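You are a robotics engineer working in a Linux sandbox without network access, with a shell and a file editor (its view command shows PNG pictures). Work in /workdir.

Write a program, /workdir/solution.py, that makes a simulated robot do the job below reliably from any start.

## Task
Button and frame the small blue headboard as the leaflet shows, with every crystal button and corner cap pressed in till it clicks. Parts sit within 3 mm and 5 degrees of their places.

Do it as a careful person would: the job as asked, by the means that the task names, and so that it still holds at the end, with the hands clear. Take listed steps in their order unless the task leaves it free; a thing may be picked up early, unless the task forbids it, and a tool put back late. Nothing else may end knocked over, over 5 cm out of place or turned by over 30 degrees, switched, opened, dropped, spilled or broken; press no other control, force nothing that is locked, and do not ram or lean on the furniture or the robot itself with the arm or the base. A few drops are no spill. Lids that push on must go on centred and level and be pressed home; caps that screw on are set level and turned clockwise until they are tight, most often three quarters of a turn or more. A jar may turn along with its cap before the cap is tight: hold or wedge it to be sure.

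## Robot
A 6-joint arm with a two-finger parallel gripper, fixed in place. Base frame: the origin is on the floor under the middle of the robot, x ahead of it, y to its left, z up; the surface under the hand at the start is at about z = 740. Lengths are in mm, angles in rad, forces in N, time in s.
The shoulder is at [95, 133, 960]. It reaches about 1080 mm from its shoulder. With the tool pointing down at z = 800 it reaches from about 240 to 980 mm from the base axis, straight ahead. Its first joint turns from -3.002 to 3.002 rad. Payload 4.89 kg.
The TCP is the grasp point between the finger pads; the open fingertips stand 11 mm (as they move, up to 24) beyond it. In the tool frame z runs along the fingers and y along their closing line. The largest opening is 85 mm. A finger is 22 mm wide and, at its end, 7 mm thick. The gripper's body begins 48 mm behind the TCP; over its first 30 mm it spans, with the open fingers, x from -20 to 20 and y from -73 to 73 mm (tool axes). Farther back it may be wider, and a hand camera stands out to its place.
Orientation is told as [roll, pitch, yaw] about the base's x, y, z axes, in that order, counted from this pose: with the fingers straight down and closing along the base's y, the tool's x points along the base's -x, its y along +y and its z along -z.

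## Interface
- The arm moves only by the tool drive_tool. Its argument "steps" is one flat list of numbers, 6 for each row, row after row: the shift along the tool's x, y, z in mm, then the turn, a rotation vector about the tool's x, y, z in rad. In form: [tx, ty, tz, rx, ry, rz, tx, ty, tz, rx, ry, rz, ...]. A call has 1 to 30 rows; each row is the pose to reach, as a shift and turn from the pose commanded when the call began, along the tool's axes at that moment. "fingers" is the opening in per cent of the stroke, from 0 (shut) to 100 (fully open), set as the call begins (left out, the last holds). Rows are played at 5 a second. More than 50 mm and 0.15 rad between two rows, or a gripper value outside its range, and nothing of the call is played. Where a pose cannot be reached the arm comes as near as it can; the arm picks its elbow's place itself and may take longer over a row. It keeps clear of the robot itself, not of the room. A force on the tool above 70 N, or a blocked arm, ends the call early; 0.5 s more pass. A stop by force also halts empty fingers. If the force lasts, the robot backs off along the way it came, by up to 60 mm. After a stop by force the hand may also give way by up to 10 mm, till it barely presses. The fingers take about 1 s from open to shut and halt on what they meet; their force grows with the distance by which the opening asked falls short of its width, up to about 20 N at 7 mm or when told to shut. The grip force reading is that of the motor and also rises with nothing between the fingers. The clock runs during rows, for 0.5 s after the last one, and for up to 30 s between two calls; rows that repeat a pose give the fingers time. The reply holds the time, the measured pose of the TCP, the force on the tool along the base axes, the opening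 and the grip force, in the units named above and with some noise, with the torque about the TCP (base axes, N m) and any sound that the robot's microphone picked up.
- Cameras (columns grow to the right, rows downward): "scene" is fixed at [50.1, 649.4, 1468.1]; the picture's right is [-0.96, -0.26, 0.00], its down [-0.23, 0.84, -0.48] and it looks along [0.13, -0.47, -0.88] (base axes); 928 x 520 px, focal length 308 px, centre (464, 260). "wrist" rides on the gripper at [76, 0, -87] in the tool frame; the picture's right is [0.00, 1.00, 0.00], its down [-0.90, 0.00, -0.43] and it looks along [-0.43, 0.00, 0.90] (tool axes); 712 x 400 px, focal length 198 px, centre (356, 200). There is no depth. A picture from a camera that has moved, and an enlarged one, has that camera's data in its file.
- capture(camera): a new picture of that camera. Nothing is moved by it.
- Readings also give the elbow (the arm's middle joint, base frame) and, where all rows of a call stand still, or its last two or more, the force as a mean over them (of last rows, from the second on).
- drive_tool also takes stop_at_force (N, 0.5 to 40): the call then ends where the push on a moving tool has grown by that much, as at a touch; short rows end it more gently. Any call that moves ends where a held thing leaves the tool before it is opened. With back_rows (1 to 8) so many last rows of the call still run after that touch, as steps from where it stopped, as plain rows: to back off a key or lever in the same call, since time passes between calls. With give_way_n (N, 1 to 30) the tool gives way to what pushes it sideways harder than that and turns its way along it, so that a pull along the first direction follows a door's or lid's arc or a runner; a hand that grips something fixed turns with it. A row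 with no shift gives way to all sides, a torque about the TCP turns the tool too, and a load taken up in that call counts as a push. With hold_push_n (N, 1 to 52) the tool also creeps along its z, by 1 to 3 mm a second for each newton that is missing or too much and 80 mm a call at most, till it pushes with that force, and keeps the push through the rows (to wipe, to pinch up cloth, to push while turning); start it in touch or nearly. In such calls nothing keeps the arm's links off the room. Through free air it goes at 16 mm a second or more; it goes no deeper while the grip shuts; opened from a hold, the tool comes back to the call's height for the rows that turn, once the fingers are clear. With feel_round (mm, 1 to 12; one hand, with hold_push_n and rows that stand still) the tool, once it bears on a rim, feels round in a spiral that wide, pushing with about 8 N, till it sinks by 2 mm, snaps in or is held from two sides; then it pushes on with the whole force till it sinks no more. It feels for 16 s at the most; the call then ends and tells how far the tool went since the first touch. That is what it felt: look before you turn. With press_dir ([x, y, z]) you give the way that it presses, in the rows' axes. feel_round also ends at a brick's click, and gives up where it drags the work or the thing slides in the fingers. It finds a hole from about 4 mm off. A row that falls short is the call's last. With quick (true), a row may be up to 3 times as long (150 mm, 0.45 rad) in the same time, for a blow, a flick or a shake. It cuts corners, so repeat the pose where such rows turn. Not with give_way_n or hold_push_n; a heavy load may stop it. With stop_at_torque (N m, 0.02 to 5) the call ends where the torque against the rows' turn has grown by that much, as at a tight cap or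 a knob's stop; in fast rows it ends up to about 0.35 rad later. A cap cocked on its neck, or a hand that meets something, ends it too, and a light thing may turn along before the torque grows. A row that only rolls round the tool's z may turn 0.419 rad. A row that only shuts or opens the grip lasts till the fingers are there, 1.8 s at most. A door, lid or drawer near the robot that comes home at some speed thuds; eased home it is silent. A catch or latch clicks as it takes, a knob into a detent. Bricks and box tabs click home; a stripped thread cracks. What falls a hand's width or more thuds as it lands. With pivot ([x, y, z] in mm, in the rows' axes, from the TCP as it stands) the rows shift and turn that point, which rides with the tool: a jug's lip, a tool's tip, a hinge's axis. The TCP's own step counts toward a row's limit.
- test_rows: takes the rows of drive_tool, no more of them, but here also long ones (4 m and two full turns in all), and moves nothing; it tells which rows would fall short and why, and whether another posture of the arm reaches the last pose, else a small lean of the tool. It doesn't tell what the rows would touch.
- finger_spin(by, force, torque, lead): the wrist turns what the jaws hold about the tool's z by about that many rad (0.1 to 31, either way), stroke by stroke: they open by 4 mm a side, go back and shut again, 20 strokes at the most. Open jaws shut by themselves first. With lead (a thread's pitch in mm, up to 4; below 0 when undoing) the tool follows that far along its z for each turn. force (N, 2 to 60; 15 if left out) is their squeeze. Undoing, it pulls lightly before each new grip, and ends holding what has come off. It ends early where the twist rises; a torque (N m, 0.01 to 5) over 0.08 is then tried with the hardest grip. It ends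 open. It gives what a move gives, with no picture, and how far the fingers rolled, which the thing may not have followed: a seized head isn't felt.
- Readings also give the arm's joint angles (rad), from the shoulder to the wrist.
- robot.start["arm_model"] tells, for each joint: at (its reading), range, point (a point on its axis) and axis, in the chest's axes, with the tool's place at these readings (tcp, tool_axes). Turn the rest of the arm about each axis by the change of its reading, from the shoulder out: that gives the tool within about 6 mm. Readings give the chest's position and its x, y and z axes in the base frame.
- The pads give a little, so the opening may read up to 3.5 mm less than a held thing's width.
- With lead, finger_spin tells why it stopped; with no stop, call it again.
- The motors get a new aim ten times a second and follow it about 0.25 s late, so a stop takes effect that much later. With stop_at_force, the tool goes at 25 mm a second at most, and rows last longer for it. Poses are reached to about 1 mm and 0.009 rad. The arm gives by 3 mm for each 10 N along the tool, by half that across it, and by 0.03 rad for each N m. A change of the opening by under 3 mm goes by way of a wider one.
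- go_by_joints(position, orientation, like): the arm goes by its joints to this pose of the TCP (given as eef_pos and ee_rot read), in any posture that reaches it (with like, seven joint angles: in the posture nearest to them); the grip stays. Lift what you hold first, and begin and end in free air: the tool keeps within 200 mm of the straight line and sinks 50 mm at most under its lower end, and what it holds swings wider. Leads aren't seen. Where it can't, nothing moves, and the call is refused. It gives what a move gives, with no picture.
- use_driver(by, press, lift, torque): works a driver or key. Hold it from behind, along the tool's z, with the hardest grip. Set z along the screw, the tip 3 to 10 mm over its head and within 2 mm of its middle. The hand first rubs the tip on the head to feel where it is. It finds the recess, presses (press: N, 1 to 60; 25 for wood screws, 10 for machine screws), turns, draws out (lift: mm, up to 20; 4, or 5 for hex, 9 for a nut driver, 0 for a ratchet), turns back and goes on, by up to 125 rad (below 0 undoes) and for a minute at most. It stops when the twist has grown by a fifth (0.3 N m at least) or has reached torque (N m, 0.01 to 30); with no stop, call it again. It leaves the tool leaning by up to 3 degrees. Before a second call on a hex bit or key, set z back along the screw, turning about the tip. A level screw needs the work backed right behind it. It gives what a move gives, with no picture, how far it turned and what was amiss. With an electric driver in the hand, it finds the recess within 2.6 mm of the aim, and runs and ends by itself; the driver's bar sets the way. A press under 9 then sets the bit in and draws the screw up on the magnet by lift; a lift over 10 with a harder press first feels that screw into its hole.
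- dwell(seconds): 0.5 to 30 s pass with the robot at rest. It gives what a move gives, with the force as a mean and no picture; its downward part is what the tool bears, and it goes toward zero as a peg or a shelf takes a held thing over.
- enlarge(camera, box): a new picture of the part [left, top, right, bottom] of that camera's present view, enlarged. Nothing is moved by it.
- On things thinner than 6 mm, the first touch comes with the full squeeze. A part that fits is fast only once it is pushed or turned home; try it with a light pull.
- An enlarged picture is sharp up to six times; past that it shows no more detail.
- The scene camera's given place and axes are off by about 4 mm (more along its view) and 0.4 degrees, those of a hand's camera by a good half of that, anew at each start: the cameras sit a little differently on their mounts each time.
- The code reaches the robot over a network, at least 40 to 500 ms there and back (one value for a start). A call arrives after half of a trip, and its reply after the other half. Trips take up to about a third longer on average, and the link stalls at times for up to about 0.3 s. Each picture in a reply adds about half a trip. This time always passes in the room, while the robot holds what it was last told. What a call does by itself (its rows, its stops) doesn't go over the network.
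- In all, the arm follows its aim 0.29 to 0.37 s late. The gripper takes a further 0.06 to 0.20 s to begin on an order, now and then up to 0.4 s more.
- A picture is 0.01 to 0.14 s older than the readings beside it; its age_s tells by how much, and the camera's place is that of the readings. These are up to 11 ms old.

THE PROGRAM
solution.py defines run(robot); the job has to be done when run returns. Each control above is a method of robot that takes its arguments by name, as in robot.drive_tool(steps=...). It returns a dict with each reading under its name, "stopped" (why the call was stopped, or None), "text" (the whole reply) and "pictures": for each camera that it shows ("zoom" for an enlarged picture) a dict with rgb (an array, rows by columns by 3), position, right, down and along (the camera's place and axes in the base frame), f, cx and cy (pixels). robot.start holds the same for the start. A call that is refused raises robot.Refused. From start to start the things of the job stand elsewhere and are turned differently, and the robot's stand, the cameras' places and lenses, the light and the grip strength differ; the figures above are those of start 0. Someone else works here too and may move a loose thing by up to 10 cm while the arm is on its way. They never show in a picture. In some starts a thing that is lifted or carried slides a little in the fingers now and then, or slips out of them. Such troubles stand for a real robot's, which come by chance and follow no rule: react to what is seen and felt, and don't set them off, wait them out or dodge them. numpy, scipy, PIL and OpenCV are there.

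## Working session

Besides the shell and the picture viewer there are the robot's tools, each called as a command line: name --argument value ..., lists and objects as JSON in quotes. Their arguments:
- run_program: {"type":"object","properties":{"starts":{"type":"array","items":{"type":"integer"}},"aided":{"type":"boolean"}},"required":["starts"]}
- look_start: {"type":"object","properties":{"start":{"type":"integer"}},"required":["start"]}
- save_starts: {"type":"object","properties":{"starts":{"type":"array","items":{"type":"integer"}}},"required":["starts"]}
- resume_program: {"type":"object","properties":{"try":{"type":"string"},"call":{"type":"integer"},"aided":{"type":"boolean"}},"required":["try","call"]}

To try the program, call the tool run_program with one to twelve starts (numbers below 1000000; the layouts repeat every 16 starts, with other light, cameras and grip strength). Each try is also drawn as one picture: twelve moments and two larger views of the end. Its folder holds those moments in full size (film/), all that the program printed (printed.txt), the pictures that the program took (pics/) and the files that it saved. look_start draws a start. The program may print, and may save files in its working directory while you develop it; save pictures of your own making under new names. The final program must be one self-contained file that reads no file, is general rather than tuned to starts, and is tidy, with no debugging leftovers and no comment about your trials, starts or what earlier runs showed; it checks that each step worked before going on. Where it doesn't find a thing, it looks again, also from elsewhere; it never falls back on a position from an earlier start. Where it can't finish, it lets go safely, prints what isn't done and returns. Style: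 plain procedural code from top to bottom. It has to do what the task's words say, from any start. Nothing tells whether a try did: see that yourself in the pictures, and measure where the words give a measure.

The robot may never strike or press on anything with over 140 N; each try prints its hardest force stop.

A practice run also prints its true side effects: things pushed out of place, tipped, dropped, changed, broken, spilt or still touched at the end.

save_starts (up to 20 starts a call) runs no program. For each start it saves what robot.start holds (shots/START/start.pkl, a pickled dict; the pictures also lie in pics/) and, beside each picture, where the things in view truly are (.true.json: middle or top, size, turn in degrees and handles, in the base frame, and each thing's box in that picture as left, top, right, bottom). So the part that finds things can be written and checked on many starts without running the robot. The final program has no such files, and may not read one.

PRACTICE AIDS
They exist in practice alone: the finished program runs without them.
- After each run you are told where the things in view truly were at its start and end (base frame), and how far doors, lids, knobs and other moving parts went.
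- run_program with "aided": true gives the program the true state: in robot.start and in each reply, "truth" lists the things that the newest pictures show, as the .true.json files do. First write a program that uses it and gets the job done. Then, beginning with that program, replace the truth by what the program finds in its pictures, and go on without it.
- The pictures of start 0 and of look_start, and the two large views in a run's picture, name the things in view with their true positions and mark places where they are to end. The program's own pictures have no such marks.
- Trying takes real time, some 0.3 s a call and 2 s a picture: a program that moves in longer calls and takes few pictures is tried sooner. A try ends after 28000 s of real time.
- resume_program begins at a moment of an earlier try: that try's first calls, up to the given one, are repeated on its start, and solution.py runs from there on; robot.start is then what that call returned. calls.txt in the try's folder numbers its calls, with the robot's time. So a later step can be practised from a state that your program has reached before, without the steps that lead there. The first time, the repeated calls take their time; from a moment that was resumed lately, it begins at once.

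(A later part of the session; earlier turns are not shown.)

```bash
cd /workdir && cat src/c_edges.py src/d_scan.py
```

```text
# ---------------------------------------------------------------- fitting shapes to the edges in pictures
# A shape is a table of edge pieces: place, direction times length, the normals of the two faces that meet there,
# and how plainly it shows as a crease (0: only where it is the outline).

def straight_edge(start, end, face, other_face, crease=1.0, spacing=6.0):
    start, end = np.array(start, float), np.array(end, float)
    count = int(np.ceil(np.linalg.norm(end - start) / spacing))
    piece = (end - start) / count
    return np.array([np.r_[start + piece * (k + 0.5), piece, face, other_face, crease] for k in range(count)])


def round_edge(middle, radius, face, other_face, crease=1.0, count=28):
    """A level circle; the faces' normals are given as (outward, upward)."""
    return np.array([np.r_[middle + radius * out, np.cross(UP, out) * 2 * np.pi * radius / count,
                           out * face[0] + UP * face[1], out * other_face[0] + UP * other_face[1], crease]
                     for out in heading(np.arange(count) * 2 * np.pi / count)])


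def lathe(profile, count=24):
    """Edges of a convex round body whose profile lists radius, height and crease from the bottom up."""
    profile = np.array(profile, float)
    faces = unit(np.diff(profile[:, 1::-1], axis=0) * [1, -1])
    edges = [round_edge(UP * height, radius, below, above, crease, int(np.clip(radius * 1.7, 6, 26)))
             for (radius, height, crease), below, above in zip(profile[1:-1], faces, faces[1:])]
    for low, high, face in zip(profile[1:-2], profile[2:-1], faces[1:]):
        for angle in np.arange(count) * 2 * np.pi / count:
            sides = heading([angle - np.pi / count, angle + np.pi / count]) * face[0] + UP * face[1]
            edges.append(straight_edge(heading(angle) * low[0] + UP * low[1], heading(angle) * high[0] + UP * high[1],
                                       *sides, crease=0.0, spacing=3.0))
    return np.vstack(edges)


def edge_map(view, distance, spread):
    """Edge directions (as doubled angles) weighted by how much they stand out, smeared by spread mm."""
    scale = view.f / distance
    blur, smear = round(float(np.clip(0.35 * scale, 0.7, 2.2)), 1), round(spread * scale * 2) / 2
    cache = vars(view).setdefault("edge_maps", {})
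    if (blur, 0) not in cache:
        image = np.log(view.rgb + 20)
        image = cv2.GaussianBlur(2.0 * image - image.mean(2, keepdims=True), (0, 0), blur)
        slope = (cv2.Scharr(image, -1, 1, 0) + 1j * cv2.Scharr(image, -1, 0, 1)) * (blur / 32)
        doubled = (slope ** 2).mean(2)
        strength = np.sqrt(np.abs(doubled)).astype(np.float32) + 1e-6
        field = doubled / strength / np.maximum(strength, 1.1 * cv2.GaussianBlur(strength, (0, 0), 2 * blur) + 0.02)
        cache[blur, 0] = np.dstack([field.real, field.imag]).astype(np.float32)
    if (blur, smear) not in cache:
        for old in [key for key in cache if key[1]][:-2]:
            del cache[old]
        gain = np.float32(np.hypot(1, smear / blur / 1.3))
        cache[blur, smear] = cv2.GaussianBlur(cache[blur, 0], (0, 0), smear) * gain
    return cache[blur, smear]


def visible_edges(view, shape, centre, R):
    """Camera coordinates, doubled normal angles and lengths of the edge pieces that a view shows."""
    eye = (view.position - centre) @ R
    sight = eye - shape.edges[:, :3]
    facing = [np.einsum("ij,ij->i", sight, shape.edges[:, at:at + 3]) > 0 for at in (6, 9)]
    weight = np.where(facing[0] != facing[1], 1.0, facing[0] * shape.edges[:, 12])
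    if shape.brim:
        radius, height = shape.brim
        rise = (height - shape.edges[:, 2]) / np.maximum(sight[:, 2], 1e-3)
        weight *= (rise < 1e-6) | (np.hypot(*(shape.edges[:, :2].T + sight[:, :2].T * rise)) > radius)
    edges = shape.edges[weight > 0]
    local = (centre + edges[:, :3] @ R.T - view.position) @ view.axes
    along = edges[:, 3:6] @ R.T @ view.axes
    along = (along[:, :2] - local[:, :2] * along[:, 2:] / local[:, 2:]) @ [1, 1j]
    normal = -(along / (np.abs(along) + 1e-9)) ** 2
    return local, np.stack([normal.real, normal.imag], 1), np.abs(along) * weight[weight > 0]


def edge_scores(views, shape, centre, R, shifts, spread):
    """For each shift of a posed shape, the length of its edges that the views bear out, and their whole length.
    A round part must be borne out all round, so what only one direction of edges gives does not count."""
    found, whole = np.zeros(len(shifts)), 1e-6
    for view in views:
        local, normal, length = visible_edges(view, shape, centre, R)
        inside = in_picture(view, view.centre + view.f * local[:, :2] / np.maximum(local[:, 2:], 1), 0)
        local, normal, length = local[inside].astype(np.float32), normal[inside], length[inside]
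        if length.sum() > 1:
            x, y, z = map(np.add.outer, (shifts @ view.axes).T.astype(np.float32), local.T)
            scale = np.float32(view.f) / z
            columns, rows = x * scale + np.float32(view.centre[0]), y * scale + np.float32(view.centre[1])
            field = edge_map(view, 25 * np.ceil(np.linalg.norm(centre - view.position) / 25), spread)
            values = cv2.remap(field, columns, rows, cv2.INTER_LINEAR).reshape(len(shifts), -1)
            usual = length @ normal / length.sum()
            weights = np.c_[np.ones(len(normal)), (normal - usual) / (1.1 - np.hypot(*usual))] * length[:, None]
            sums = values @ (normal[:, :, None] * weights[:, None]).reshape(-1, 3).astype(np.float32)
            found += sums[:, 0] - bool(shape.drums) * 0.8 * np.hypot(sums[:, 1], sums[:, 2])
            whole += length.sum()
    return found, whole


def lattice(step, *directions):
    """Shifts on a grid; each direction comes with the number of steps to either side."""
    shifts = np.zeros((1, 3))
    for direction, count in directions:
        shifts = (shifts[:, None] + np.arange(-count, count + 1)[:, None] * step * np.asarray(direction)).reshape(-1, 3)
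    return shifts


def best_shift(views, shape, centre, R, shifts, spread):
    found, whole = edge_scores(views, shape, centre, R, shifts, spread)
    return SimpleNamespace(shape=shape, centre=centre + shifts[found.argmax()], R=R, match=found.max() / whole,
                           evidence=(found.max() - 0.2 * whole) / len(views))


def refine(views, fit, slides, swings, steps=(1.2, 0.6, 0.3)):
    """Climb to the pose that the edges bear out best, sliding along and turning about the given directions."""
    for step in steps:
        shifts = lattice(step, *[(direction, 1) for direction in slides])
        spread = step * (step > 0.4) * 0.7
        fit = best_shift(views, fit.shape, fit.centre, fit.R, shifts, spread)
        turns = [turn(sign * 1.3 * step / fit.shape.radius * np.asarray(swing)) for swing in swings for sign in (-1, 1)]
        for _ in range(6):
            tries = [best_shift(views, fit.shape, fit.centre, T @ fit.R, shifts, spread) for T in turns + [np.eye(3)]]
            best = max(tries, key=lambda tried: tried.evidence)
            if best.evidence < fit.evidence + 1e-3:
                break
            fit = best
    return fit


# ---------------------------------------------------------------- the parts

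def round_shape(name, edges, drums, brim=None):
    """Drums are the solid pieces: radius, bottom and top. The origin lies where the fingers hold the part."""
    return SimpleNamespace(name=name, edges=np.vstack(edges), drums=drums, brim=brim,
                           radius=drums[0][0], width=2 * drums[0][0], foot=-min(drum[1] for drum in drums))


BUTTON = round_shape("button",
                     [lathe([(0, -6.5, 0), (15, -4.5, 0.8), (15, 1.5, 1.0), (10.3, 5.2, 0.5), (0, 6.5, 0)]),
                      lathe([(0, -20.5, 0), (1.1, -20.5, 1.0), (3, -17.3, 0), (3, -6.5, 0), (0, -6.5, 0)])],
                     [(15, -4.5, 1.5), (10.3, 1.5, 6.5), (3, -17.3, -4.5), (1.1, -20.5, -17.3)], brim=(15, -4.5))
CAP = round_shape("cap",
                  [lathe([(0, -8.5, 0), (10.8, -8.5, 1.0), (10.8, 1.5, 0.6), (10, 4.1, 0), (7.6, 6.4, 0), (4, 8, 0), (0, 8.5, 0)]),
                   round_edge(UP * -8.5, 4.5, (0, -1), (0, -1), 2.0, 12)],
                  [(11, -8.5, 2.5), (7, 2.5, 8.5)])


def depth_below(shape, axis):
    """How far a round part reaches below its origin."""
    level = np.sqrt(max(0.0, 1 - axis[2] ** 2))
    return max(radius * level - end * axis[2] for radius, *ends in shape.drums for end in ends)


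def tipped(tilt, azimuth):
    return turn(UP * azimuth) @ turn([0.0, tilt, 0.0])


def tilt_of(R):
    return np.arccos(np.clip(R[..., 2, 2], -1, 1))


def rail_shape(name, length, lap):
    """Lap is the height of the faces in which the two holes are seen, from the rail's middle."""
    half, x, y = length / 2, *np.eye(3)[:2]
    edges = []
    for side in (-1, 1):
        edges += [straight_edge((28 - half, 14 * side, z), (half - 28, 14 * side, z), UP * z, y * side, 0.0, 12.0)
                  for z in (-12, 11)]
        edges += [straight_edge((31 - half, at * side, 12.3), (half - 31, at * side, 12.3), UP, UP, 0.3, 14.0)
                  for at in (6, 8)]
        for z, face in ((lap, UP), (lap - 12, -UP)):
            edges.append(straight_edge((half * side, -14, z), (half * side, 14, z), face, x * side, 0.3, 3.0))
            edges += [straight_edge(((half - 28) * end, 14 * side, z), (half * end, 14 * side, z), face, y * side, 0.3)
                      for end in (-1, 1)]
        edges.append(round_edge(np.array([(half - 14) * side, 0, lap]), 4.6, (0, 1), (0, 1), 3.0, 16))
    return SimpleNamespace(name=name, edges=np.vstack(edges), brim=None, drums=None, radius=half, width=28.0, foot=12.0,
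                           lap=lap, holes=np.array([[14 - half, 0, lap], [half - 14, 0, lap]]))


def drawn_shape(radius, *edges):
    return SimpleNamespace(edges=np.vstack(edges), brim=None, drums=None, radius=radius)


def outline(corners, spacing=8.0):
    return np.vstack([straight_edge(start, end, UP, UP, 1.0, spacing) for start, end in zip(corners, corners[1:])])


LONG_RAIL, SHORT_RAIL = rail_shape("long rail", 340, 0.0), rail_shape("short rail", 250, 12.0)
HOLDER_HALF = np.array([111.0, 82.0, 15.0])
HOLDER_HOLES = np.array([(x, y, 15) for x in (-58, 0, 58) for y in (-55, 55)] + [(x, 0, 15) for x in (-87, -29, 29, 87)])
HOLDER = drawn_shape(120, outline(HOLDER_HALF * [(-1, -1, 1), (1, -1, 1), (1, 1, 1), (-1, 1, 1), (-1, -1, 1)]),
                     *[round_edge(hole, 3.5, (0, 1), (0, 1), 2.0, 10) for hole in HOLDER_HOLES])
LEAFLET_CORNERS = np.array([(-211, 150, 260), (-211, 0, 0), (211, 0, 0), (211, 150, 260)], float)
LEAFLET, LEAFLET_FOOT = drawn_shape(211, outline(LEAFLET_CORNERS)), drawn_shape(211, outline(LEAFLET_CORNERS[1:3] * 0.7))


# ---------------------------------------------------------------- finding things

def views_of(views, place, most=4):
    """The views that show a place, the nearest first."""
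    showing = [view for view in views if in_picture(view, project(view, place), 12)]
    return sorted(showing, key=lambda view: np.linalg.norm(view.position - place))[:most]


def peaks(score, least, apart):
    """Rows and columns of the local maxima of a map, the highest first."""
    rows, columns = np.nonzero((score >= cv2.dilate(score, np.ones((apart, apart)))) & (score > least))
    order = np.argsort(-score[rows, columns])
    return rows[order], columns[order]


def hole_view(view, z):
    """A view straight down, at a pixel per mm, of how much each place looks like a dark round hole."""
    flat = SimpleNamespace(position=view.position, axes=np.diag([1.0, -1.0, -1.0]), f=view.position[2] - z,
                           centre=np.array([500.0, 500.0]))
    ground = on_level(flat, np.dstack(np.meshgrid(np.arange(1000), np.arange(1000))), z)
    pixels = project(view, ground)
    light = np.log(sample(cv2.GaussianBlur(view.rgb.mean(2), (0, 0), 0.7), pixels) + 20)
    ring = cv2.circle(np.zeros((17, 17), np.uint8), (8, 8), 8, 1)
    flat.rgb = np.clip(cv2.erode(light, ring) - cv2.GaussianBlur(light, (0, 0), 1.5), 0, 0.8)
    flat.rgb[~in_picture(view, pixels, 8)] = np.nan
    return flat


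def find_holes(w, views):
    """Places of the dark round holes on which the views agree."""
    flats = [hole_view(view, w.table + 20) for view in views]
    holes, levels = [], w.table + np.arange(6.0, 75.0)[:, None]
    for flat in flats:
        rows, columns = peaks(np.nan_to_num(flat.rgb), 0.3, 9)
        for pixel in list(zip(columns, rows))[:80]:
            ray = on_level(flat, np.array([pixel]), levels)
            seen = np.array([sample(other.rgb, project(other, ray)) for other in flats])
            agreed = np.nansum(seen, 0) / np.maximum(np.isfinite(seen).sum(0), 2.0)
            agreed = np.convolve(agreed, np.hanning(9) / 4, "same")
            holes.append((agreed.max(), ray[agreed.argmax()]))
    places = []
    for agreed, place in sorted(holes, key=lambda hole: -hole[0]):
        if agreed > 0.22 and all(np.linalg.norm(place - other) > 9 for other in places):
            places.append(place)
    return np.array(places).reshape(-1, 3)


def hole_pairs(holes, distance, slack):
    apart = np.linalg.norm(holes[:, None] - holes, axis=-1)
    return [(holes[a], holes[b]) for a, b in zip(*np.nonzero(np.triu(np.abs(apart - distance) < slack)))]


def fit_rail(w, views, fit):
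    """Refine a rail's pose; it is taken to lie flat on the table unless another pose is clearly better."""
    free = refine(views, fit, np.eye(3), fit.R.T * [[6], [1], [1]], (2.0, 1.0, 0.5))
    if min(fit.centre[2], free.centre[2]) > w.table + 21:
        return free
    flats = [best_shift(views, fit.shape, np.r_[start.centre[:2], w.table + 12], turn(UP * bearing(start.R[:, 0])),
                        lattice(1.2, (start.R[:, 0], 4), (start.R[:, 1], 3)), 1.0) for start in (fit, free)]
    flat = refine(views, max(flats, key=lambda flat: flat.match), np.eye(3)[:2], [UP], (1.6, 0.8, 0.4, 0.2))
    flat.free = free.match #DBG
    return flat if flat.match > 0.72 * free.match else free


def find_rails(w, views, holes):
    fits = []
    for shape in (LONG_RAIL, SHORT_RAIL):
        for start, end in hole_pairs(holes, 2 * shape.radius - 28, 5):
            R = turn(UP * bearing(end - start)) @ turn([0, -np.arcsin(unit(end - start)[2]), 0])
            fit = best_shift(views, shape, (start + end) / 2 - R[:, 2] * shape.lap, R, lattice(1.2, (R[:, 1], 1), (UP, 2)), 1.4)
            if fit.match > 0.17:
                fits.append(fit_rail(w, views, fit))
    rails = []
    for fit in sorted(fits, key=lambda fit: -fit.match):
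        if fit.match > 0.52 and all(np.linalg.norm(fit.centre - rail.centre) > 20 for rail in rails + w.fixed):
            fit.colour = None
            rails.append(fit)
    return rails


def find_holder(w, views, holes):
    """The wooden block with ten holes, or None."""
    fits = []
    for start, end in hole_pairs(holes[np.abs(holes[:, 2] - w.table - 30) < 6], 58, 2.5):
        R = turn(UP * bearing(end - start))
        fits += [best_shift(views, HOLDER, np.r_[(start - R @ hole)[:2], w.table + 15], R, np.zeros((1, 3)), 2.0)
                 for hole in HOLDER_HOLES]
    fits = [refine(views, fit, np.eye(3), [UP], (2.4, 1.2, 0.6)) for fit in sorted(fits, key=lambda fit: -fit.match)[:3]]
    return max([fit for fit in fits if fit.match > 0.35], key=lambda fit: fit.match, default=None)


def find_leaflet(w, views):
    """The leaflet that leans behind the headboard, or None: first its foot, then its two sides."""
    feet = []
    for yaw in w.board[3] + np.arange(-0.4, 0.4, 0.012):
        for u in (-120, 0, 120):
            feet.append(best_shift(views, LEAFLET_FOOT, on_board(w.board, (u, 250), -SOCKET_HEIGHT), turn(UP * yaw),
                                   lattice(1.5, (heading(w.board[3] + np.pi / 2), 66)), 1.2))
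    fits = [best_shift(views, LEAFLET, foot.centre, foot.R, lattice(2.0, (foot.R[:, 0], 90)), 2.0)
            for foot in sorted(feet, key=lambda foot: -foot.match)[:20]]
    fit = refine(views, max(fits, key=lambda fit: fit.match), np.eye(3)[:2], [UP], (2.4, 1.2))
    return fit if fit.match > 0.3 else None


def round_candidates(views, places, searched):
    """The places of a grid at which something like a button or cap shows, the likeliest first."""
    poses = [(CAP, np.eye(3)), (BUTTON, np.eye(3)), (BUTTON, tipped(np.pi, 0))]
    poses += [(CAP, tipped(1.57, azimuth)) for azimuth in np.arange(4) * np.pi / 2]
    poses += [(BUTTON, tipped(tilt, azimuth)) for tilt in (0.87, 1.57, 2.3) for azimuth in np.arange(10) * np.pi / 5]
    patch = lattice(3.5, ((1, 0, 0), 2), ((0, 1, 0), 2))
    patch = patch[np.linalg.norm(patch, axis=1) < 8] + UP * 15
    score = np.zeros(searched.shape, np.float32)
    tiles = np.arange(len(score))[:, None] // 32 * 1000 + np.arange(score.shape[1]) // 32
    for tile in np.unique(tiles[searched]):
        cells = searched & (tiles == tile)
        near = views_of(views, places[cells].mean(0), 3)
        glitter = [np.log(sample(view.rgb, project(view, places[cells][:, None] + patch)) + 15).std(1).mean(1) for view in near]
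        cells[cells] = np.mean(glitter, 0) > 0.09 if near else False
        for shape, R in poses if cells.any() else []:
            middle = places[cells].mean(0)
            found, whole = edge_scores(near, shape, middle + UP * depth_below(shape, R[:, 2]), R, places[cells] - middle, 1.2)
            score[cells] = np.maximum(score[cells], found / (whole + 25 * len(near)))
    return places[peaks(score, 0.2, 9)]


def hues(colours):
    """How much greener than red, and greener than blue, colours are."""
    logs = np.log(colours + 8)
    return np.stack([logs[..., 1] - logs[..., 0], logs[..., 1] - logs[..., 2]], -1)


def colour_of(w, views, fit):
    """'amber' or 'clear' by a button's crystal; None where too little of the crystal shows."""
    out = heading(np.arange(12) * np.pi / 6)
    points = fit.centre + np.vstack([out * 5 + UP * 5.9, out * 12 + UP * 3.9]) @ fit.R.T
    normals = unit(np.vstack([out * 0.13 + UP, out * 0.8 + UP])) @ fit.R.T
    colours = np.vstack([sample(view.rgb, project(view, points))[normals @ unit(view.position - fit.centre) > 0.25]
                         for view in views])
    if len(colours) < 5:
        return None
    return "amber" if np.percentile(hues(colours)[:, 1], 40) - w.table_hue[1] > 0.17 else "clear"


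def looks_right(w, views, fit):
    """Whether the inside of a fitted part glitters, as no shadow does, is not blue, and is golden if it is a cap."""
    points = fit.centre + lattice(fit.shape.radius / 6, (fit.R[:, 0], 3), (fit.R[:, 1], 3), (fit.R[:, 2], 1))
    colours = np.array([sample(view.rgb, project(view, points)) for view in views])
    light = np.log(colours.mean(2) + 15)
    glitter = np.median(np.abs(light - np.median(light, 1, keepdims=True)), 1).mean()
    fit.glitter = glitter #DBG
    blue = np.mean(hues(colours) @ [1, -1] - w.table_hue @ [1, -1] > 0.35)
    fit.blue = blue #DBG
    return glitter > 0.035 and blue < 0.22 and (fit.shape is BUTTON or np.median(hues(colours)[..., 1]) - w.table_hue[1] > 0.22)


def fit_round(views, shape, place, floors):
    """The best pose of a button or cap that rests near a place on one of the given levels."""
    shifts = lattice(1.4, ((1, 0, 0), 7), ((0, 1, 0), 7))
    shifts = shifts[np.linalg.norm(shifts, axis=1) < 10]
    steady = np.radians((0, 50, 90, 180) if shape is BUTTON else (0, 90, 180))
    fits = []
    for tilt in np.r_[steady, np.radians((20, 36, 70, 110, 130, 155) if shape is BUTTON else ())]:
        count = max(1, int((32 if shape is BUTTON else 18) * np.sin(tilt)))
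        for R in [tipped(tilt, azimuth) for azimuth in np.arange(count) * 2 * np.pi / count]:
            fits += [best_shift(views, shape, np.r_[place[:2], floor + depth_below(shape, R[:, 2])], R, shifts, 0.9)
                     for floor in floors]
    fits.sort(key=lambda fit: -fit.evidence)
    if fits[0].match < 0.22:
        return fits[0]
    shifts, leaders = lattice(0.7, ((1, 0, 0), 2), ((0, 1, 0), 2), (UP, 1)), []
    for fit in sorted([best_shift(views, shape, fit.centre, fit.R, shifts, 0.4) for fit in fits[:30]], key=lambda fit: -fit.match):
        if len(leaders) < 3 and all(fit.R[:, 2] @ other.R[:, 2] < 0.88 for other in leaders):
            leaders.append(fit)
    leaders = [refine(views, fit, np.eye(3), fit.R.T[:2] if shape is BUTTON else [UP], (0.9, 0.5)) for fit in leaders]
    leaders += [refine(views, fit, np.eye(3), [], (1.0, 0.5)) for fit in [fit for fit in fits if abs(fit.R[2, 2]) > 0.99][:2]]

    def merit(fit):
        afloat = np.abs(fit.centre[2] - depth_below(shape, fit.R[:, 2]) - np.array(floors)).min()
        askew = np.abs(steady - tilt_of(fit.R)).min()
        fallen_cap = shape is CAP and fit.R[2, 2] < 0.9
        return fit.evidence * (1 - 0.04 * np.clip(afloat - 1.5, 0, 8) - 0.12 * min(askew / 0.08, 1) - 0.2 * fallen_cap)

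    return max(leaders, key=merit)


def find_round_parts(w, views, places, searched, most):
    """The loose buttons and caps that rest on the searched places of a grid."""
    solids = furniture(w) + solids_of([part for part in w.loose if not part.shape.drums])
    places = np.dstack([places[..., :2], floor_under(w, places, solids)])
    found = []
    for place in round_candidates(views, places, searched)[:most]:
        near = views_of(views, place, 3)
        if not near or any(np.linalg.norm((place - part.centre)[:2]) < 11 and part.match > 0.5 for part in found):
            continue
        floors = np.unique(floor_under(w, place + lattice(9, ((1, 0, 0), 1), ((0, 1, 0), 1)), solids).round())[:2]
        for shape in (BUTTON, CAP):
            fit = fit_round(near, shape, place, floors)
            buried = min(distance_to(piece, fit.centre) for piece in solids) < 3
            if fit.match > (0.3 if shape is BUTTON else 0.4) and not buried and looks_right(w, near, fit):
                fit.colour = colour_of(w, near, fit) if shape is BUTTON else None
                found.append(fit)
    parts = []
    for fit in sorted(found, key=lambda fit: -fit.match):
        if all(np.linalg.norm(fit.centre - part.centre) > 0.78 * (fit.shape.radius + part.shape.radius)
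               for part in parts + [part for part in w.fixed if part.shape.drums]):
            parts.append(fit)
    return parts


def find_table(w, views):
    """The table's hue and its extent along the headboard's axes, as far as the views show it."""
    grid = np.dstack(np.meshgrid(np.arange(-700.0, 700, 5), np.arange(-400.0, 500, 5)))
    places = on_board(w.board, grid, -SOCKET_HEIGHT)
    seen = np.full((len(views),) + grid.shape, np.nan)
    for hue, view in zip(seen, views):
        pixels = project(view, places)
        colours = sample(cv2.GaussianBlur(view.rgb, (0, 0), 2), pixels)
        shown = in_picture(view, pixels) & (colours.max(2) < 245)
        hue[shown] = hues(colours)[shown]
    w.table_hue = np.nanmedian(seen[:, np.abs(grid[..., 1]) < 220], (0, 1))
    green = np.any(np.all(np.abs(seen - w.table_hue - [0.02, 0]) < [0.075, 0.13], -1), 0).astype(np.uint8)
    _, labels, sizes, _ = cv2.connectedComponentsWithStats(cv2.morphologyEx(green, cv2.MORPH_OPEN, np.ones((3, 3))))
    top = grid[sizes[labels, cv2.CC_STAT_AREA] * (labels > 0) > 1500]
    w.table_low, w.table_high = np.percentile(top, 0.5, axis=0), np.percentile(top, 99.5, axis=0)
```

```bash
cd /workdir && cat src/e_room.py src/f_look.py src/g_grasp.py
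```

```text
# ---------------------------------------------------------------- solids in the room

def solid(centre, R, half, round_=False, margin=0.0):
    """A box, or a drum round its z, with the room that the hand has to leave around it."""
    return SimpleNamespace(centre=np.asarray(centre, float), R=R, half=np.array(half, float), round=round_, margin=margin)


def part_solids(shape, centre, R):
    if shape.drums:
        return [solid(centre + R[:, 2] * (low + high) / 2, R, (radius, radius, (high - low) / 2), True)
                for radius, low, high in shape.drums]
    return [solid(centre, R, (shape.radius - 28, 14, 12)), solid(centre + R[:, 2] * (shape.lap - 6), R, (shape.radius, 14, 6))]


def furniture(w):
    """The headboard in its jig, the parts fixed to it, and the holder."""
    R = turn(UP * w.board[3])

    def block(u, v, half_u, half_v, height):
        return solid(on_board(w.board, (u, v), height / 2 - SOCKET_HEIGHT), R, (half_u, half_v, height / 2))

    solids = [block(0, 0, 170, 125, 12), block(0, 0, 140, 95, 28), block(0, 0, 125, 80, 30.5)]
    for side in (-1, 1):
        solids += [block(0, 134.5 * side, 69, 8.5, 12), block(178.5 * side, 0, 8.5, 50, 12)]
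    solids += [block(u, v, 4, 4, 46) for u, v in DOWELS]
    if w.holder:
        solids.append(solid(w.holder.centre, w.holder.R, HOLDER_HALF, margin=1.0))
    return solids + [piece for part in w.fixed for piece in part_solids(part.shape, part.centre, part.R)]


def leaflet_solids(w):
    """The leaning sheet and the stand behind it; where it was not seen, all that room is left free."""
    sheet = w.leaflet or SimpleNamespace(centre=on_board(w.board, (0, 190), -SOCKET_HEIGHT), R=turn(UP * w.board[3]))
    half = 213 if w.leaflet else 300
    leaning = sheet.R @ turn([-np.pi / 6, 0, 0])
    return [solid(sheet.centre + leaning @ [0, 60, 150], leaning, (half, 60, 152), margin=12.0),
            solid(sheet.centre + sheet.R @ [0, 200, 130], sheet.R, (half, 50, 130), margin=12.0)]


def distance_to(piece, points):
    """Distance of points from a solid, below zero inside it."""
    x, y, z = np.moveaxis(np.abs((points - piece.centre) @ piece.R), -1, 0)
    gaps = [np.hypot(x, y) - piece.half[0]] if piece.round else [x - piece.half[0], y - piece.half[1]]
    gaps.append(z - piece.half[2])
    return np.sqrt(sum(np.maximum(gap, 0) ** 2 for gap in gaps)) + np.minimum(np.maximum.reduce(gaps), 0)


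def floor_under(w, places, solids):
    """Height of the highest level face under each place."""
    floor = np.full(places.shape[:-1], w.table)
    for piece in solids:
        level = np.concatenate([places[..., :2], np.full_like(places[..., :1], piece.centre[2])], -1)
        floor = np.where(distance_to(piece, level) < 0, np.maximum(floor, piece.centre[2] + piece.half[2]), floor)
    return floor


def solids_of(parts):
    return [piece for part in parts for piece in part_solids(part.shape, part.centre, part.R)]


def standing_solids(w):
    """All that is not a loose part, with whatever may stand behind and beside the table."""
    solids = furniture(w) + leaflet_solids(w)
    if w.table_low is not None:
        R = turn(UP * w.board[3])
        solids += [solid(on_board(w.board, (0, w.table_high[1] + 130), 300), R, (900, 100, 400)),
                   solid(on_board(w.board, (w.table_high[0] + 190, 0)), R, (100, 500, 200)),
                   solid(on_board(w.board, (w.table_low[0] - 250, 0)), R, (100, 500, 200))]
    return solids


def all_solids(w, but=None):
    return standing_solids(w) + solids_of([part for part in w.loose if part is not but])


def hand_balls(opening):
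    """The hand as balls in the tool frame: x, y, z and radius."""
    tip, half = tip_reach(opening), opening / 2
    balls = [(0, y, -68, 24) for y in (-46, -23, 0, 23, 46)] + [(0, 0, z, 42) for z in (-110, -140, -170)]
    balls += [(0, 0, -205, 48), (0, 0, -242, 63), (74, 0, -98, 21), (85, 0, -102, 21), (55, 0, -115, 21),
              (-38, 0, -98, 24), (-38, 0, -112, 24)]
    for side in (-1, 1):
        balls += [(x, side * (half + out), tip - back, 0) for x in (-11, -5.5, 0, 5.5, 11)
                  for out, back in ((0, 0), (7, 0), (0, 8), (13, 8), (0, 18), (13, 18), (0, 28), (13, 28))]
        balls += [(x, side * (half + out), tip - back, 11) for x in (-7, 7) for out, back in ((10, 40), (22, 50), (24, 62))]
    return np.array(balls, float)


def clearance(w, p, R, opening, solids, held=None):
    """For each of many tool poses, the least room between the hand, with what it holds, and the room's solids."""
    balls = hand_balls(opening)
    if held:
        points = held.offset + held.shape.edges[::5, :3] @ held.R.T
        balls = np.vstack([balls, np.c_[points, np.zeros(len(points))]])
    posture = solve_arm(w.arm, p, R)
    joints = np.stack([posture.knuckle, posture.knuckle - w.arm.side * posture.normal], 1)
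    points = np.concatenate([p[:, None] + balls[:, :3] @ np.swapaxes(R, 1, 2), joints], 1)
    radii = np.r_[balls[:, 3], 66, 66]
    underside = points[..., 2] - radii
    room = underside.min(1) - w.table
    for piece in solids:
        near = underside.min(0) < piece.centre[2] + np.abs(piece.R[2]) @ piece.half + 40
        if near.any():
            room = np.minimum(room, (distance_to(piece, points[:, near]) - radii[near]).min(1) - piece.margin)
    return room


def reachable(w, p, R, spare=12.0):
    posture = solve_arm(w.arm, p, R)
    return ((posture.spare > spare) & (np.abs(posture.spin) < w.arm.spin_limit - 0.08)
            & (np.linalg.norm((posture.wrist - w.arm.base)[..., :2], axis=-1) > 290))


def spin_change(w, p, R):
    return np.abs(solve_arm(w.arm, p, R).spin - solve_arm(w.arm, w.p, w.R).spin)


# ---------------------------------------------------------------- getting about

def arrived(w, p, R, slack=15.0):
    return np.linalg.norm(w.p - p) < slack and Rotation.from_matrix(w.R.T @ R).magnitude() < 0.01 * slack


def settle(w, p, R, step=25.0):
    """Go straight to a pose and take out what is left of the error."""
    for _ in range(4):
        if arrived(w, p, R, 0.5) or move(w, p, R, step, rest=0)["stopped"]:
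            break


def travel(w, p, R, opening=None):
    """Go to a pose by the lowest way that is clear. Tells whether the hand got there."""
    solids, step = all_solids(w), 28.0 if w.held else 45.0
    back = -heading(w.board[3] + np.pi / 2)
    ways = [[(p, R)]]
    for pull in (0, 80, 160):
        for rise in (0, 15, 35, 70, 130, 220):
            z = max(w.p[2], p[2]) + rise
            ways.append([(np.r_[w.p[:2], z] + back * pull, w.R), (np.r_[p[:2], z] + back * pull, R), (p, R)])
    best, most_room = None, -np.inf
    for way in ways:
        legs = [path(w, start, goal, step) for start, goal in zip([(w.p, w.R)] + way, way)]
        places, turns = map(np.array, zip(*legs[len(legs) // 2]))
        room = clearance(w, places, turns, max(w.opening, opening or 0), solids, w.held).min()
        if all(solve_arm(w.arm, *map(np.array, zip(*leg))).spare.min() > 3 for leg in legs) and room > most_room:
            best, most_room = sum(legs, []), room
        if most_room > 9:
            break
    note('travel', round(most_room), len(best or [])) if most_room < 9 else None #DBG
    if most_room < 0:
        return False
    drive(w, best + best[-1:], opening)
    note('NOT ARRIVED', (w.p-p).round(1), w.reply['stopped'], w.reply['joint angles']) if not arrived(w, p, R) else None #DBG
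    return arrived(w, p, R)


def pose_above(w, place_of, target, yaw, opening):
    """The most upright pose that is reachable and clear; place_of gives the TCP's place for the tool's axes."""
    across = np.cross(UP, unit((w.arm.base - target) * [1, 1, 0]))
    choices = sorted(((lean, swing) for lean in np.arange(0, 0.9, 0.05) for swing in np.arange(-7, 8) * 0.4),
                     key=lambda choice: choice[0] + 0.25 * abs(choice[1]))
    R = np.array([turn(across * lean) @ hand(yaw + swing) for lean, swing in choices])
    p = np.array([place_of(axes) for axes in R])
    good = reachable(w, p, R, 20) & (clearance(w, p, R, opening, all_solids(w)) > 8)
    return (p[good.argmax()], R[good.argmax()]) if good.any() else None


def look_from(w, target, distance, zoom, yaw, side=0.0):
    """Picture of a place from above, a little from the side; an empty list where the arm cannot get there."""
    pose = pose_above(w, lambda R: camera_pose(w, target, R, distance) + R[:, 1] * side, target, yaw, 60)
    if not (pose and travel(w, *pose, opening=60)):
        return []
    return [photo(w, target, zoom)]


# ---------------------------------------------------------------- looking for the parts

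def search_grid(w, middle, half):
    """A grid along the headboard's axes, and which of its places lie on the table and off the leaflet."""
    grid = middle + np.dstack(np.meshgrid(*[np.arange(-reach, reach + 1, 2.5) for reach in half]))
    places = on_board(w.board, grid, -SOCKET_HEIGHT)
    searched = np.all((grid > w.table_low - 25) & (grid < w.table_high + 25), -1)
    for piece in leaflet_solids(w) if w.leaflet else []:
        searched &= distance_to(piece, places + UP * 12) > 4
    return places, searched


def board_place(w, points):
    return ((points - w.board[:3]) @ turn(UP * w.board[3]))[..., :2]


def survey(w):
    """Look over the whole table, each time from other places, and list what lies on it."""
    away, views = w.board[3] + np.pi / 2, []
    shift = [(0, 0), (70, 35), (-70, -20), (35, 70)][w.surveys % 4]
    w.surveys += 1
    sweep = 1 if board_place(w, w.p)[0] < 0 else -1
    for v, columns in ((-150, np.arange(-520, 521, 208)), (15, np.arange(520, -521, -260)), (175, np.arange(-520, 521, 208))):
        for u in columns * sweep:
            views += look_from(w, on_board(w.board, np.add((u, v), shift), -SOCKET_HEIGHT), 400, 2.7, away)
    if len(views) < 4:
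        raise Trouble("the table cannot be looked over")
    record('survey', w, views=views) #DBG
    if w.table_low is None:
        find_table(w, views)
    holes = find_holes(w, views)
    w.holder = find_holder(w, views, holes) or w.holder
    w.leaflet = w.leaflet or find_leaflet(w, views)
    w.loose = find_rails(w, views, holes)
    places, searched = search_grid(w, (w.table_low + w.table_high) / 2, (w.table_high - w.table_low) / 2 + 25)
    w.loose += find_round_parts(w, views, places, searched, 45)
    for part in w.loose:
        part.checked = False
    report_survey(w) #DBG


def look_closely(w, part):
    """Look at a listed part from near by. Gives the part as it lies now, or None where it is gone."""
    w.loose = [other for other in w.loose if other is not part]
    if not part.shape.drums:
        yaw = w.board[3] + np.pi / 2 + wrap(bearing(part.R[:, 0]) - w.board[3] - np.pi / 2, np.pi)
        ends = part.centre + np.array([[-1], [1]]) * heading(yaw) * (part.shape.radius - 45)
        views = look_from(w, ends[0], 230, 2.5, yaw) + look_from(w, ends[1], 230, 2.5, yaw)
        record('rail', w, part=part, views=views) #DBG
        found = [fit_rail(w, views, part)] if views else []
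        found = [fit for fit in found if fit.match > 0.52]
        for fit in found:
            fit.colour, fit.checked = None, True
        w.loose += found
        report_look(w, part, found) #DBG
        return found[0] if found else None
    yaw = w.board[3] + np.pi / 2 + (0, 1.2, -1.2)[misses_at(w, part.centre) % 3]
    views = []
    for swing, side in ((0, -65), (0, 65), (0.9, 70)):
        if len(views) < 2 or part.R[2, 2] < 0.95 or part.match < 0.5:
            views += look_from(w, part.centre, 200, 3, yaw + swing, side)
    if len(views) < 2:
        return None
    record('look', w, part=part, views=views) #DBG
    places, searched = search_grid(w, board_place(w, part.centre), (50, 50))
    found = find_round_parts(w, views, places, searched & (np.linalg.norm((places - part.centre)[..., :2], axis=-1) < 50), 6)
    for fit in found:
        fit.checked = True
    w.loose = [other for other in w.loose if not other.shape.drums or np.linalg.norm((other.centre - part.centre)[:2]) > 44
               and all(np.linalg.norm(other.centre - fit.centre) > 17 for fit in found)] + found
    report_look(w, part, found) #DBG
    return min([fit for fit in found if np.linalg.norm((fit.centre - part.centre)[:2]) < 30],
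               key=lambda fit: np.linalg.norm(fit.centre - part.centre), default=None)


def misses_at(w, place):
    return sum(np.linalg.norm((miss.place - place)[:2]) < 20 for miss in w.missed)


def note_miss(w, place, R=None):
    w.missed.append(SimpleNamespace(place=place, R=R))


# ---------------------------------------------------------------- planning grasps and placings

def grasps_of(w, part, rough):
    """Tool poses that hold a part, with their openings and costs; rough ones close any way across a round part."""
    shape, axis = part.shape, part.R[:, 2]
    leans, alongs, depth = np.radians(np.arange(-60, 61, 5)), [0.0], 4.0
    if not shape.drums:
        jaws, hold, alongs = [part.R[:, 1], -part.R[:, 1]], part.centre + axis * 4, np.array([0, -12, 12, -25, 25, -40, 40])
    elif rough:
        jaws, hold, leans, depth = heading(w.board[3] + np.arange(24) * np.pi / 12), part.centre, leans[6:-6:3], 7.0
    else:
        level = unit(np.cross(UP, axis)) if abs(axis[2]) < 0.999 else heading(w.board[3])
        jaws = [jaw for jaw in turn(axis * np.arange(24)[:, None] * np.pi / 12) @ level if abs(jaw[2]) < 0.42]
        hold, depth = (part.centre - axis * 1.5, 4.0) if shape is BUTTON else (part.centre - axis * 3.5, 2.5)
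    y, lean = np.repeat(jaws, len(leans), 0), np.tile(leans, len(jaws))
    z = np.einsum("nij,nj->ni", turn(y * lean[:, None]), unit(y * y[:, 2:] - UP))
    x = np.cross(y, z)
    tips = hold + z * depth
    askew = np.arccos(np.clip(-z @ axis, -1, 1))
    cost = askew ** 2 * (not rough) + 0.5 * lean ** 2 + 1.5 * np.abs(y[:, 2])
    if shape.drums:
        # Slide the pads towards the part's head, then as far up as the surface beneath them asks.
        floor = max(w.table, part.centre[2] - depth_below(shape, axis))
        upward = x * np.where(x[:, 2:] < 0, -1, 1)
        lowest = tips[:, 2] - 11 * upward[:, 2] - (shape.radius + 12) * np.abs(y[:, 2])
        slide = np.maximum(np.clip(8 * upward @ axis, -5, 5) * (askew < 1.2), (floor + 1.6 - lowest) / (upward[:, 2] + 0.02))
        tips = tips + upward * np.minimum(slide, 6.5)[:, None]
    R = np.stack([x, y, z], -1)
    p = tips - z * tip_reach(shape.width)
    choices = [(p + along * part.R[:, 0], R, np.full(len(p), shape.width + extra), cost + abs(along) / 60 + price)
               for along in alongs for extra, price in ((12 + 4 * rough, 0.0), (5, 0.35))]
    return map(np.concatenate, zip(*choices))


def failures(w, part, R):
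    """For each of many tool turns, how often one like it has failed on this part."""
    return sum(np.einsum("nij,ij->n", R, miss.R) > 2.9 for miss in w.missed
               if miss.R is not None and np.linalg.norm(miss.place - part.centre) < 12)


def held_by(part, p, R):
    """A part's pose in the tool frame; a round part's own turn is counted from the jaws' line."""
    inside = R.T @ part.R
    if part.shape.drums:
        x = unit(np.cross([0, 1, 1e-3], inside[:, 2]))
        inside = np.stack([x, np.cross(inside[:, 2], x), inside[:, 2]], 1)
    return SimpleNamespace(shape=part.shape, colour=part.colour, offset=(part.centre - p) @ R, R=inside)


def tool_for(held, centre, orientation):
    """The tool's pose that brings a held part to a place."""
    R = orientation @ held.R.T
    return centre - R @ held.offset, R


def plan_placing(w, held, job, solids):
    """How the held part is to be turned over its place, and how far above home the fingers must stop; or None."""
    count = 24 if held.shape.drums else 2
    orientations = turn(UP * np.arange(count)[:, None] * 2 * np.pi / count) @ job.R
    p, R = tool_for(held, job.centre, orientations)
    if R[0, 2, 2] > -np.cos(np.radians(46)):
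        return None
    opening = held.shape.width + 9
    stop = np.full(count, np.inf)
    for height in np.arange(min(job.entry - 6, 14), -0.5, -1.0):
        stop[clearance(w, p + UP * height, R, opening, solids) > 0.3] = height
    good = np.isfinite(stop) & reachable(w, p, R) & reachable(w, p + UP * (job.entry + 22), R)
    if not good.any():
        return None
    room = clearance(w, p + UP * (stop[good].min() + 8), R, opening, solids)
    cost = (np.where(good, stop, np.inf) * 0.1 + np.exp(-room.clip(0) / 4) + 0.04 * spin_change(w, p, R)
            + np.exp(-solve_arm(w.arm, p, R).spare.clip(0) / 30))
    return SimpleNamespace(orientation=orientations[cost.argmin()], stop=stop[cost.argmin()])


def plan_grasp(w, part, solids, job=None, rough=False):
    """The best clear grasp, if possible one from which the part can go straight to its place; or None."""
    p, R, opening, cost = grasps_of(w, part, rough)
    good = reachable(w, p, R) & reachable(w, p - 50 * R[:, :, 2], R) & reachable(w, p + 55 * UP, R, 4)
    cost = cost + 0.6 * failures(w, part, R)
    room = np.full(len(p), -1.0)
    near = [piece for piece in solids if distance_to(piece, part.centre) < (420 if piece.half[2] > 40 else 170)]
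    for width in np.unique(opening[good]):
        some = good & (opening == width)
        room[some] = np.minimum(clearance(w, p[some], R[some], width, near) + 0.6,
                                clearance(w, p[some] - 20 * R[some, :, 2], R[some], width, near))
    cost = cost + 0.6 * np.exp(-room.clip(0) / 3) + 0.02 * spin_change(w, p, R)
    grasps = [SimpleNamespace(p=p[k], R=R[k], opening=opening[k], rough=rough, direct=False, room=room[k])
              for k in np.argsort(cost) if room[k] > 1.4]
    tried = set()
    for grasp in grasps if job and not rough else []:
        held = held_by(part, grasp.p, grasp.R)
        kind = tuple(np.round(np.r_[held.R[:, 2] * 20, held.offset / 4]))
        if kind not in tried and len(tried) < 40:
            tried.add(kind)
            if plan_placing(w, held, job, solids):
                grasp.direct = True
                return grasp
    return grasps[0] if grasps else None


def plan_laying(w, held):
    """Where and how to lay the held part down on free table, as near to upright as the hand allows; or None."""
    solids = all_solids(w)
    grid = np.dstack(np.meshgrid(*[np.arange(low + 60, high - 60, 20) for low, high in zip(w.table_low, w.table_high)]))
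    spots = on_board(w.board, grid.reshape(-1, 2), -SOCKET_HEIGHT)
    inside = np.minimum(grid - w.table_low, w.table_high - grid).min(-1).ravel()
    free = np.min([distance_to(piece, spots + UP * 8) for piece in solids], 0)
    reach = np.linalg.norm((spots - w.arm.base)[:, :2], axis=1)
    merit = (np.minimum(np.minimum(free, inside - 15), 100) - 0.05 * np.linalg.norm(spots - w.p, axis=1)
             - 0.3 * np.maximum(reach - 800, 0) - 0.3 * np.maximum(480 - reach, 0)
             - 30 * np.array([misses_at(w, spot) for spot in spots]))
    tilts = {BUTTON.name: {0: 0.0, 50: 0.1, 60: 0.25, 70: 0.4, 90: 1.0, 135: 2.0, 180: 3.0},
             CAP.name: {0: 0.0, 20: 0.5, 90: 1.5, 180: 3.0}}.get(held.shape.name, {0: 0.0})
    choices = [(tipped(np.radians(tilt * sign), w.board[3] + yaw), price) for tilt, price in tilts.items()
               for sign in (1, -1) for yaw in np.arange(24) * np.pi / 12]
    orientations, prices = map(np.array, zip(*choices))
    depths = np.array([depth_below(held.shape, R[:, 2]) if held.shape.drums else 12.0 for R in orientations])
    plans = []
    for spot in spots[np.argsort(-merit)[:6 if held.shape.drums else 150]]:
        p, R = tool_for(held, spot + UP * (depths[:, None] + 0.8), orientations)
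        drop = np.maximum(1.2 - clearance(w, p, R, held.shape.width + 12, []), 0)
        p = p + UP * drop[:, None]
        room = clearance(w, p + UP * 8, R, held.shape.width + 12, solids, held)
        outward = np.abs(R[:, :, 2] @ unit((spot - w.arm.base) * [1, 1, 0]))
        cost = prices + 0.45 * np.arccos(np.clip(-R[:, 2, 2], -1, 1)) ** 2 + 0.1 * drop + 0.3 * outward + 0.02 * spin_change(w, p, R)
        good = (drop < 6) & (room > 7) & (R[:, 2, 2] < -0.48) & reachable(w, p, R) & reachable(w, p - 60 * R[:, :, 2], R)
        if good.any():
            k = np.where(good, cost, np.inf).argmin()
            plans.append(SimpleNamespace(p=p[k], R=R[k], cost=cost[k] + 0.03 * len(plans), orientation=orientations[k]))
        if len(plans) > 5:
            break
    return min(plans, key=lambda plan: plan.cost, default=None)


def plan_push(w, part):
    """A level stroke of the shut fingers that slides a round part from a tight place into the open; or None."""
    solids = [piece for piece in all_solids(w, part) if distance_to(piece, part.centre) < (420 if piece.half[2] > 40 else 220)]
    floor = max(w.table, part.centre[2] - depth_below(part.shape, part.R[:, 2]))
    radius, strokes = part.shape.radius, []
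    for way in heading(w.board[3] + np.arange(48) * np.pi / 24):
        track = part.centre + way * np.arange(0, 131, 10)[:, None]
        free = np.min([distance_to(piece, track - UP * 4) for piece in solids], 0)
        inside = np.all((board_place(w, track) > w.table_low + 70) & (board_place(w, track) < w.table_high - 40), 1)
        ends = (free > radius + 22) & inside & ~np.maximum.accumulate(free < min(free[0], radius) - 3)
        ends[:2] = False
        for yaw in bearing(way) + np.arange(4) * np.pi / 2 if ends.any() else []:
            for side, height in np.ndindex(5, 4):
                tips = np.r_[part.centre[:2], floor + 3 + 3.5 * height] + np.cross(UP, way) * 3 * (side - 2)
                along = np.linspace(-radius - 18, 10 * ends.argmax() - radius - 10, 6)[:, None]
                strokes.append((tips + way * along + UP * tip_reach(0), hand(yaw),
                                0.1 * ends.argmax() + 0.15 * height + 0.1 * abs(side - 2)))
    if not strokes:
        return None
    p, R, cost = map(np.array, zip(*strokes))
    room = np.min([clearance(w, p[:, k], R, 0, solids) for k in range(6)], 0)
    good = (room > 1.5) & reachable(w, p[:, 0] + UP * 50, R) & reachable(w, p[:, -1], R)
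    cost = cost + np.exp(-room.clip(0) / 3) + 0.02 * spin_change(w, p[:, 0], R) + 0.6 * failures(w, part, R)
    k = np.where(good, cost, np.inf).argmin()
    return SimpleNamespace(start=p[k, 0], goal=p[k, -1], R=R[k]) if good.any() else None
```

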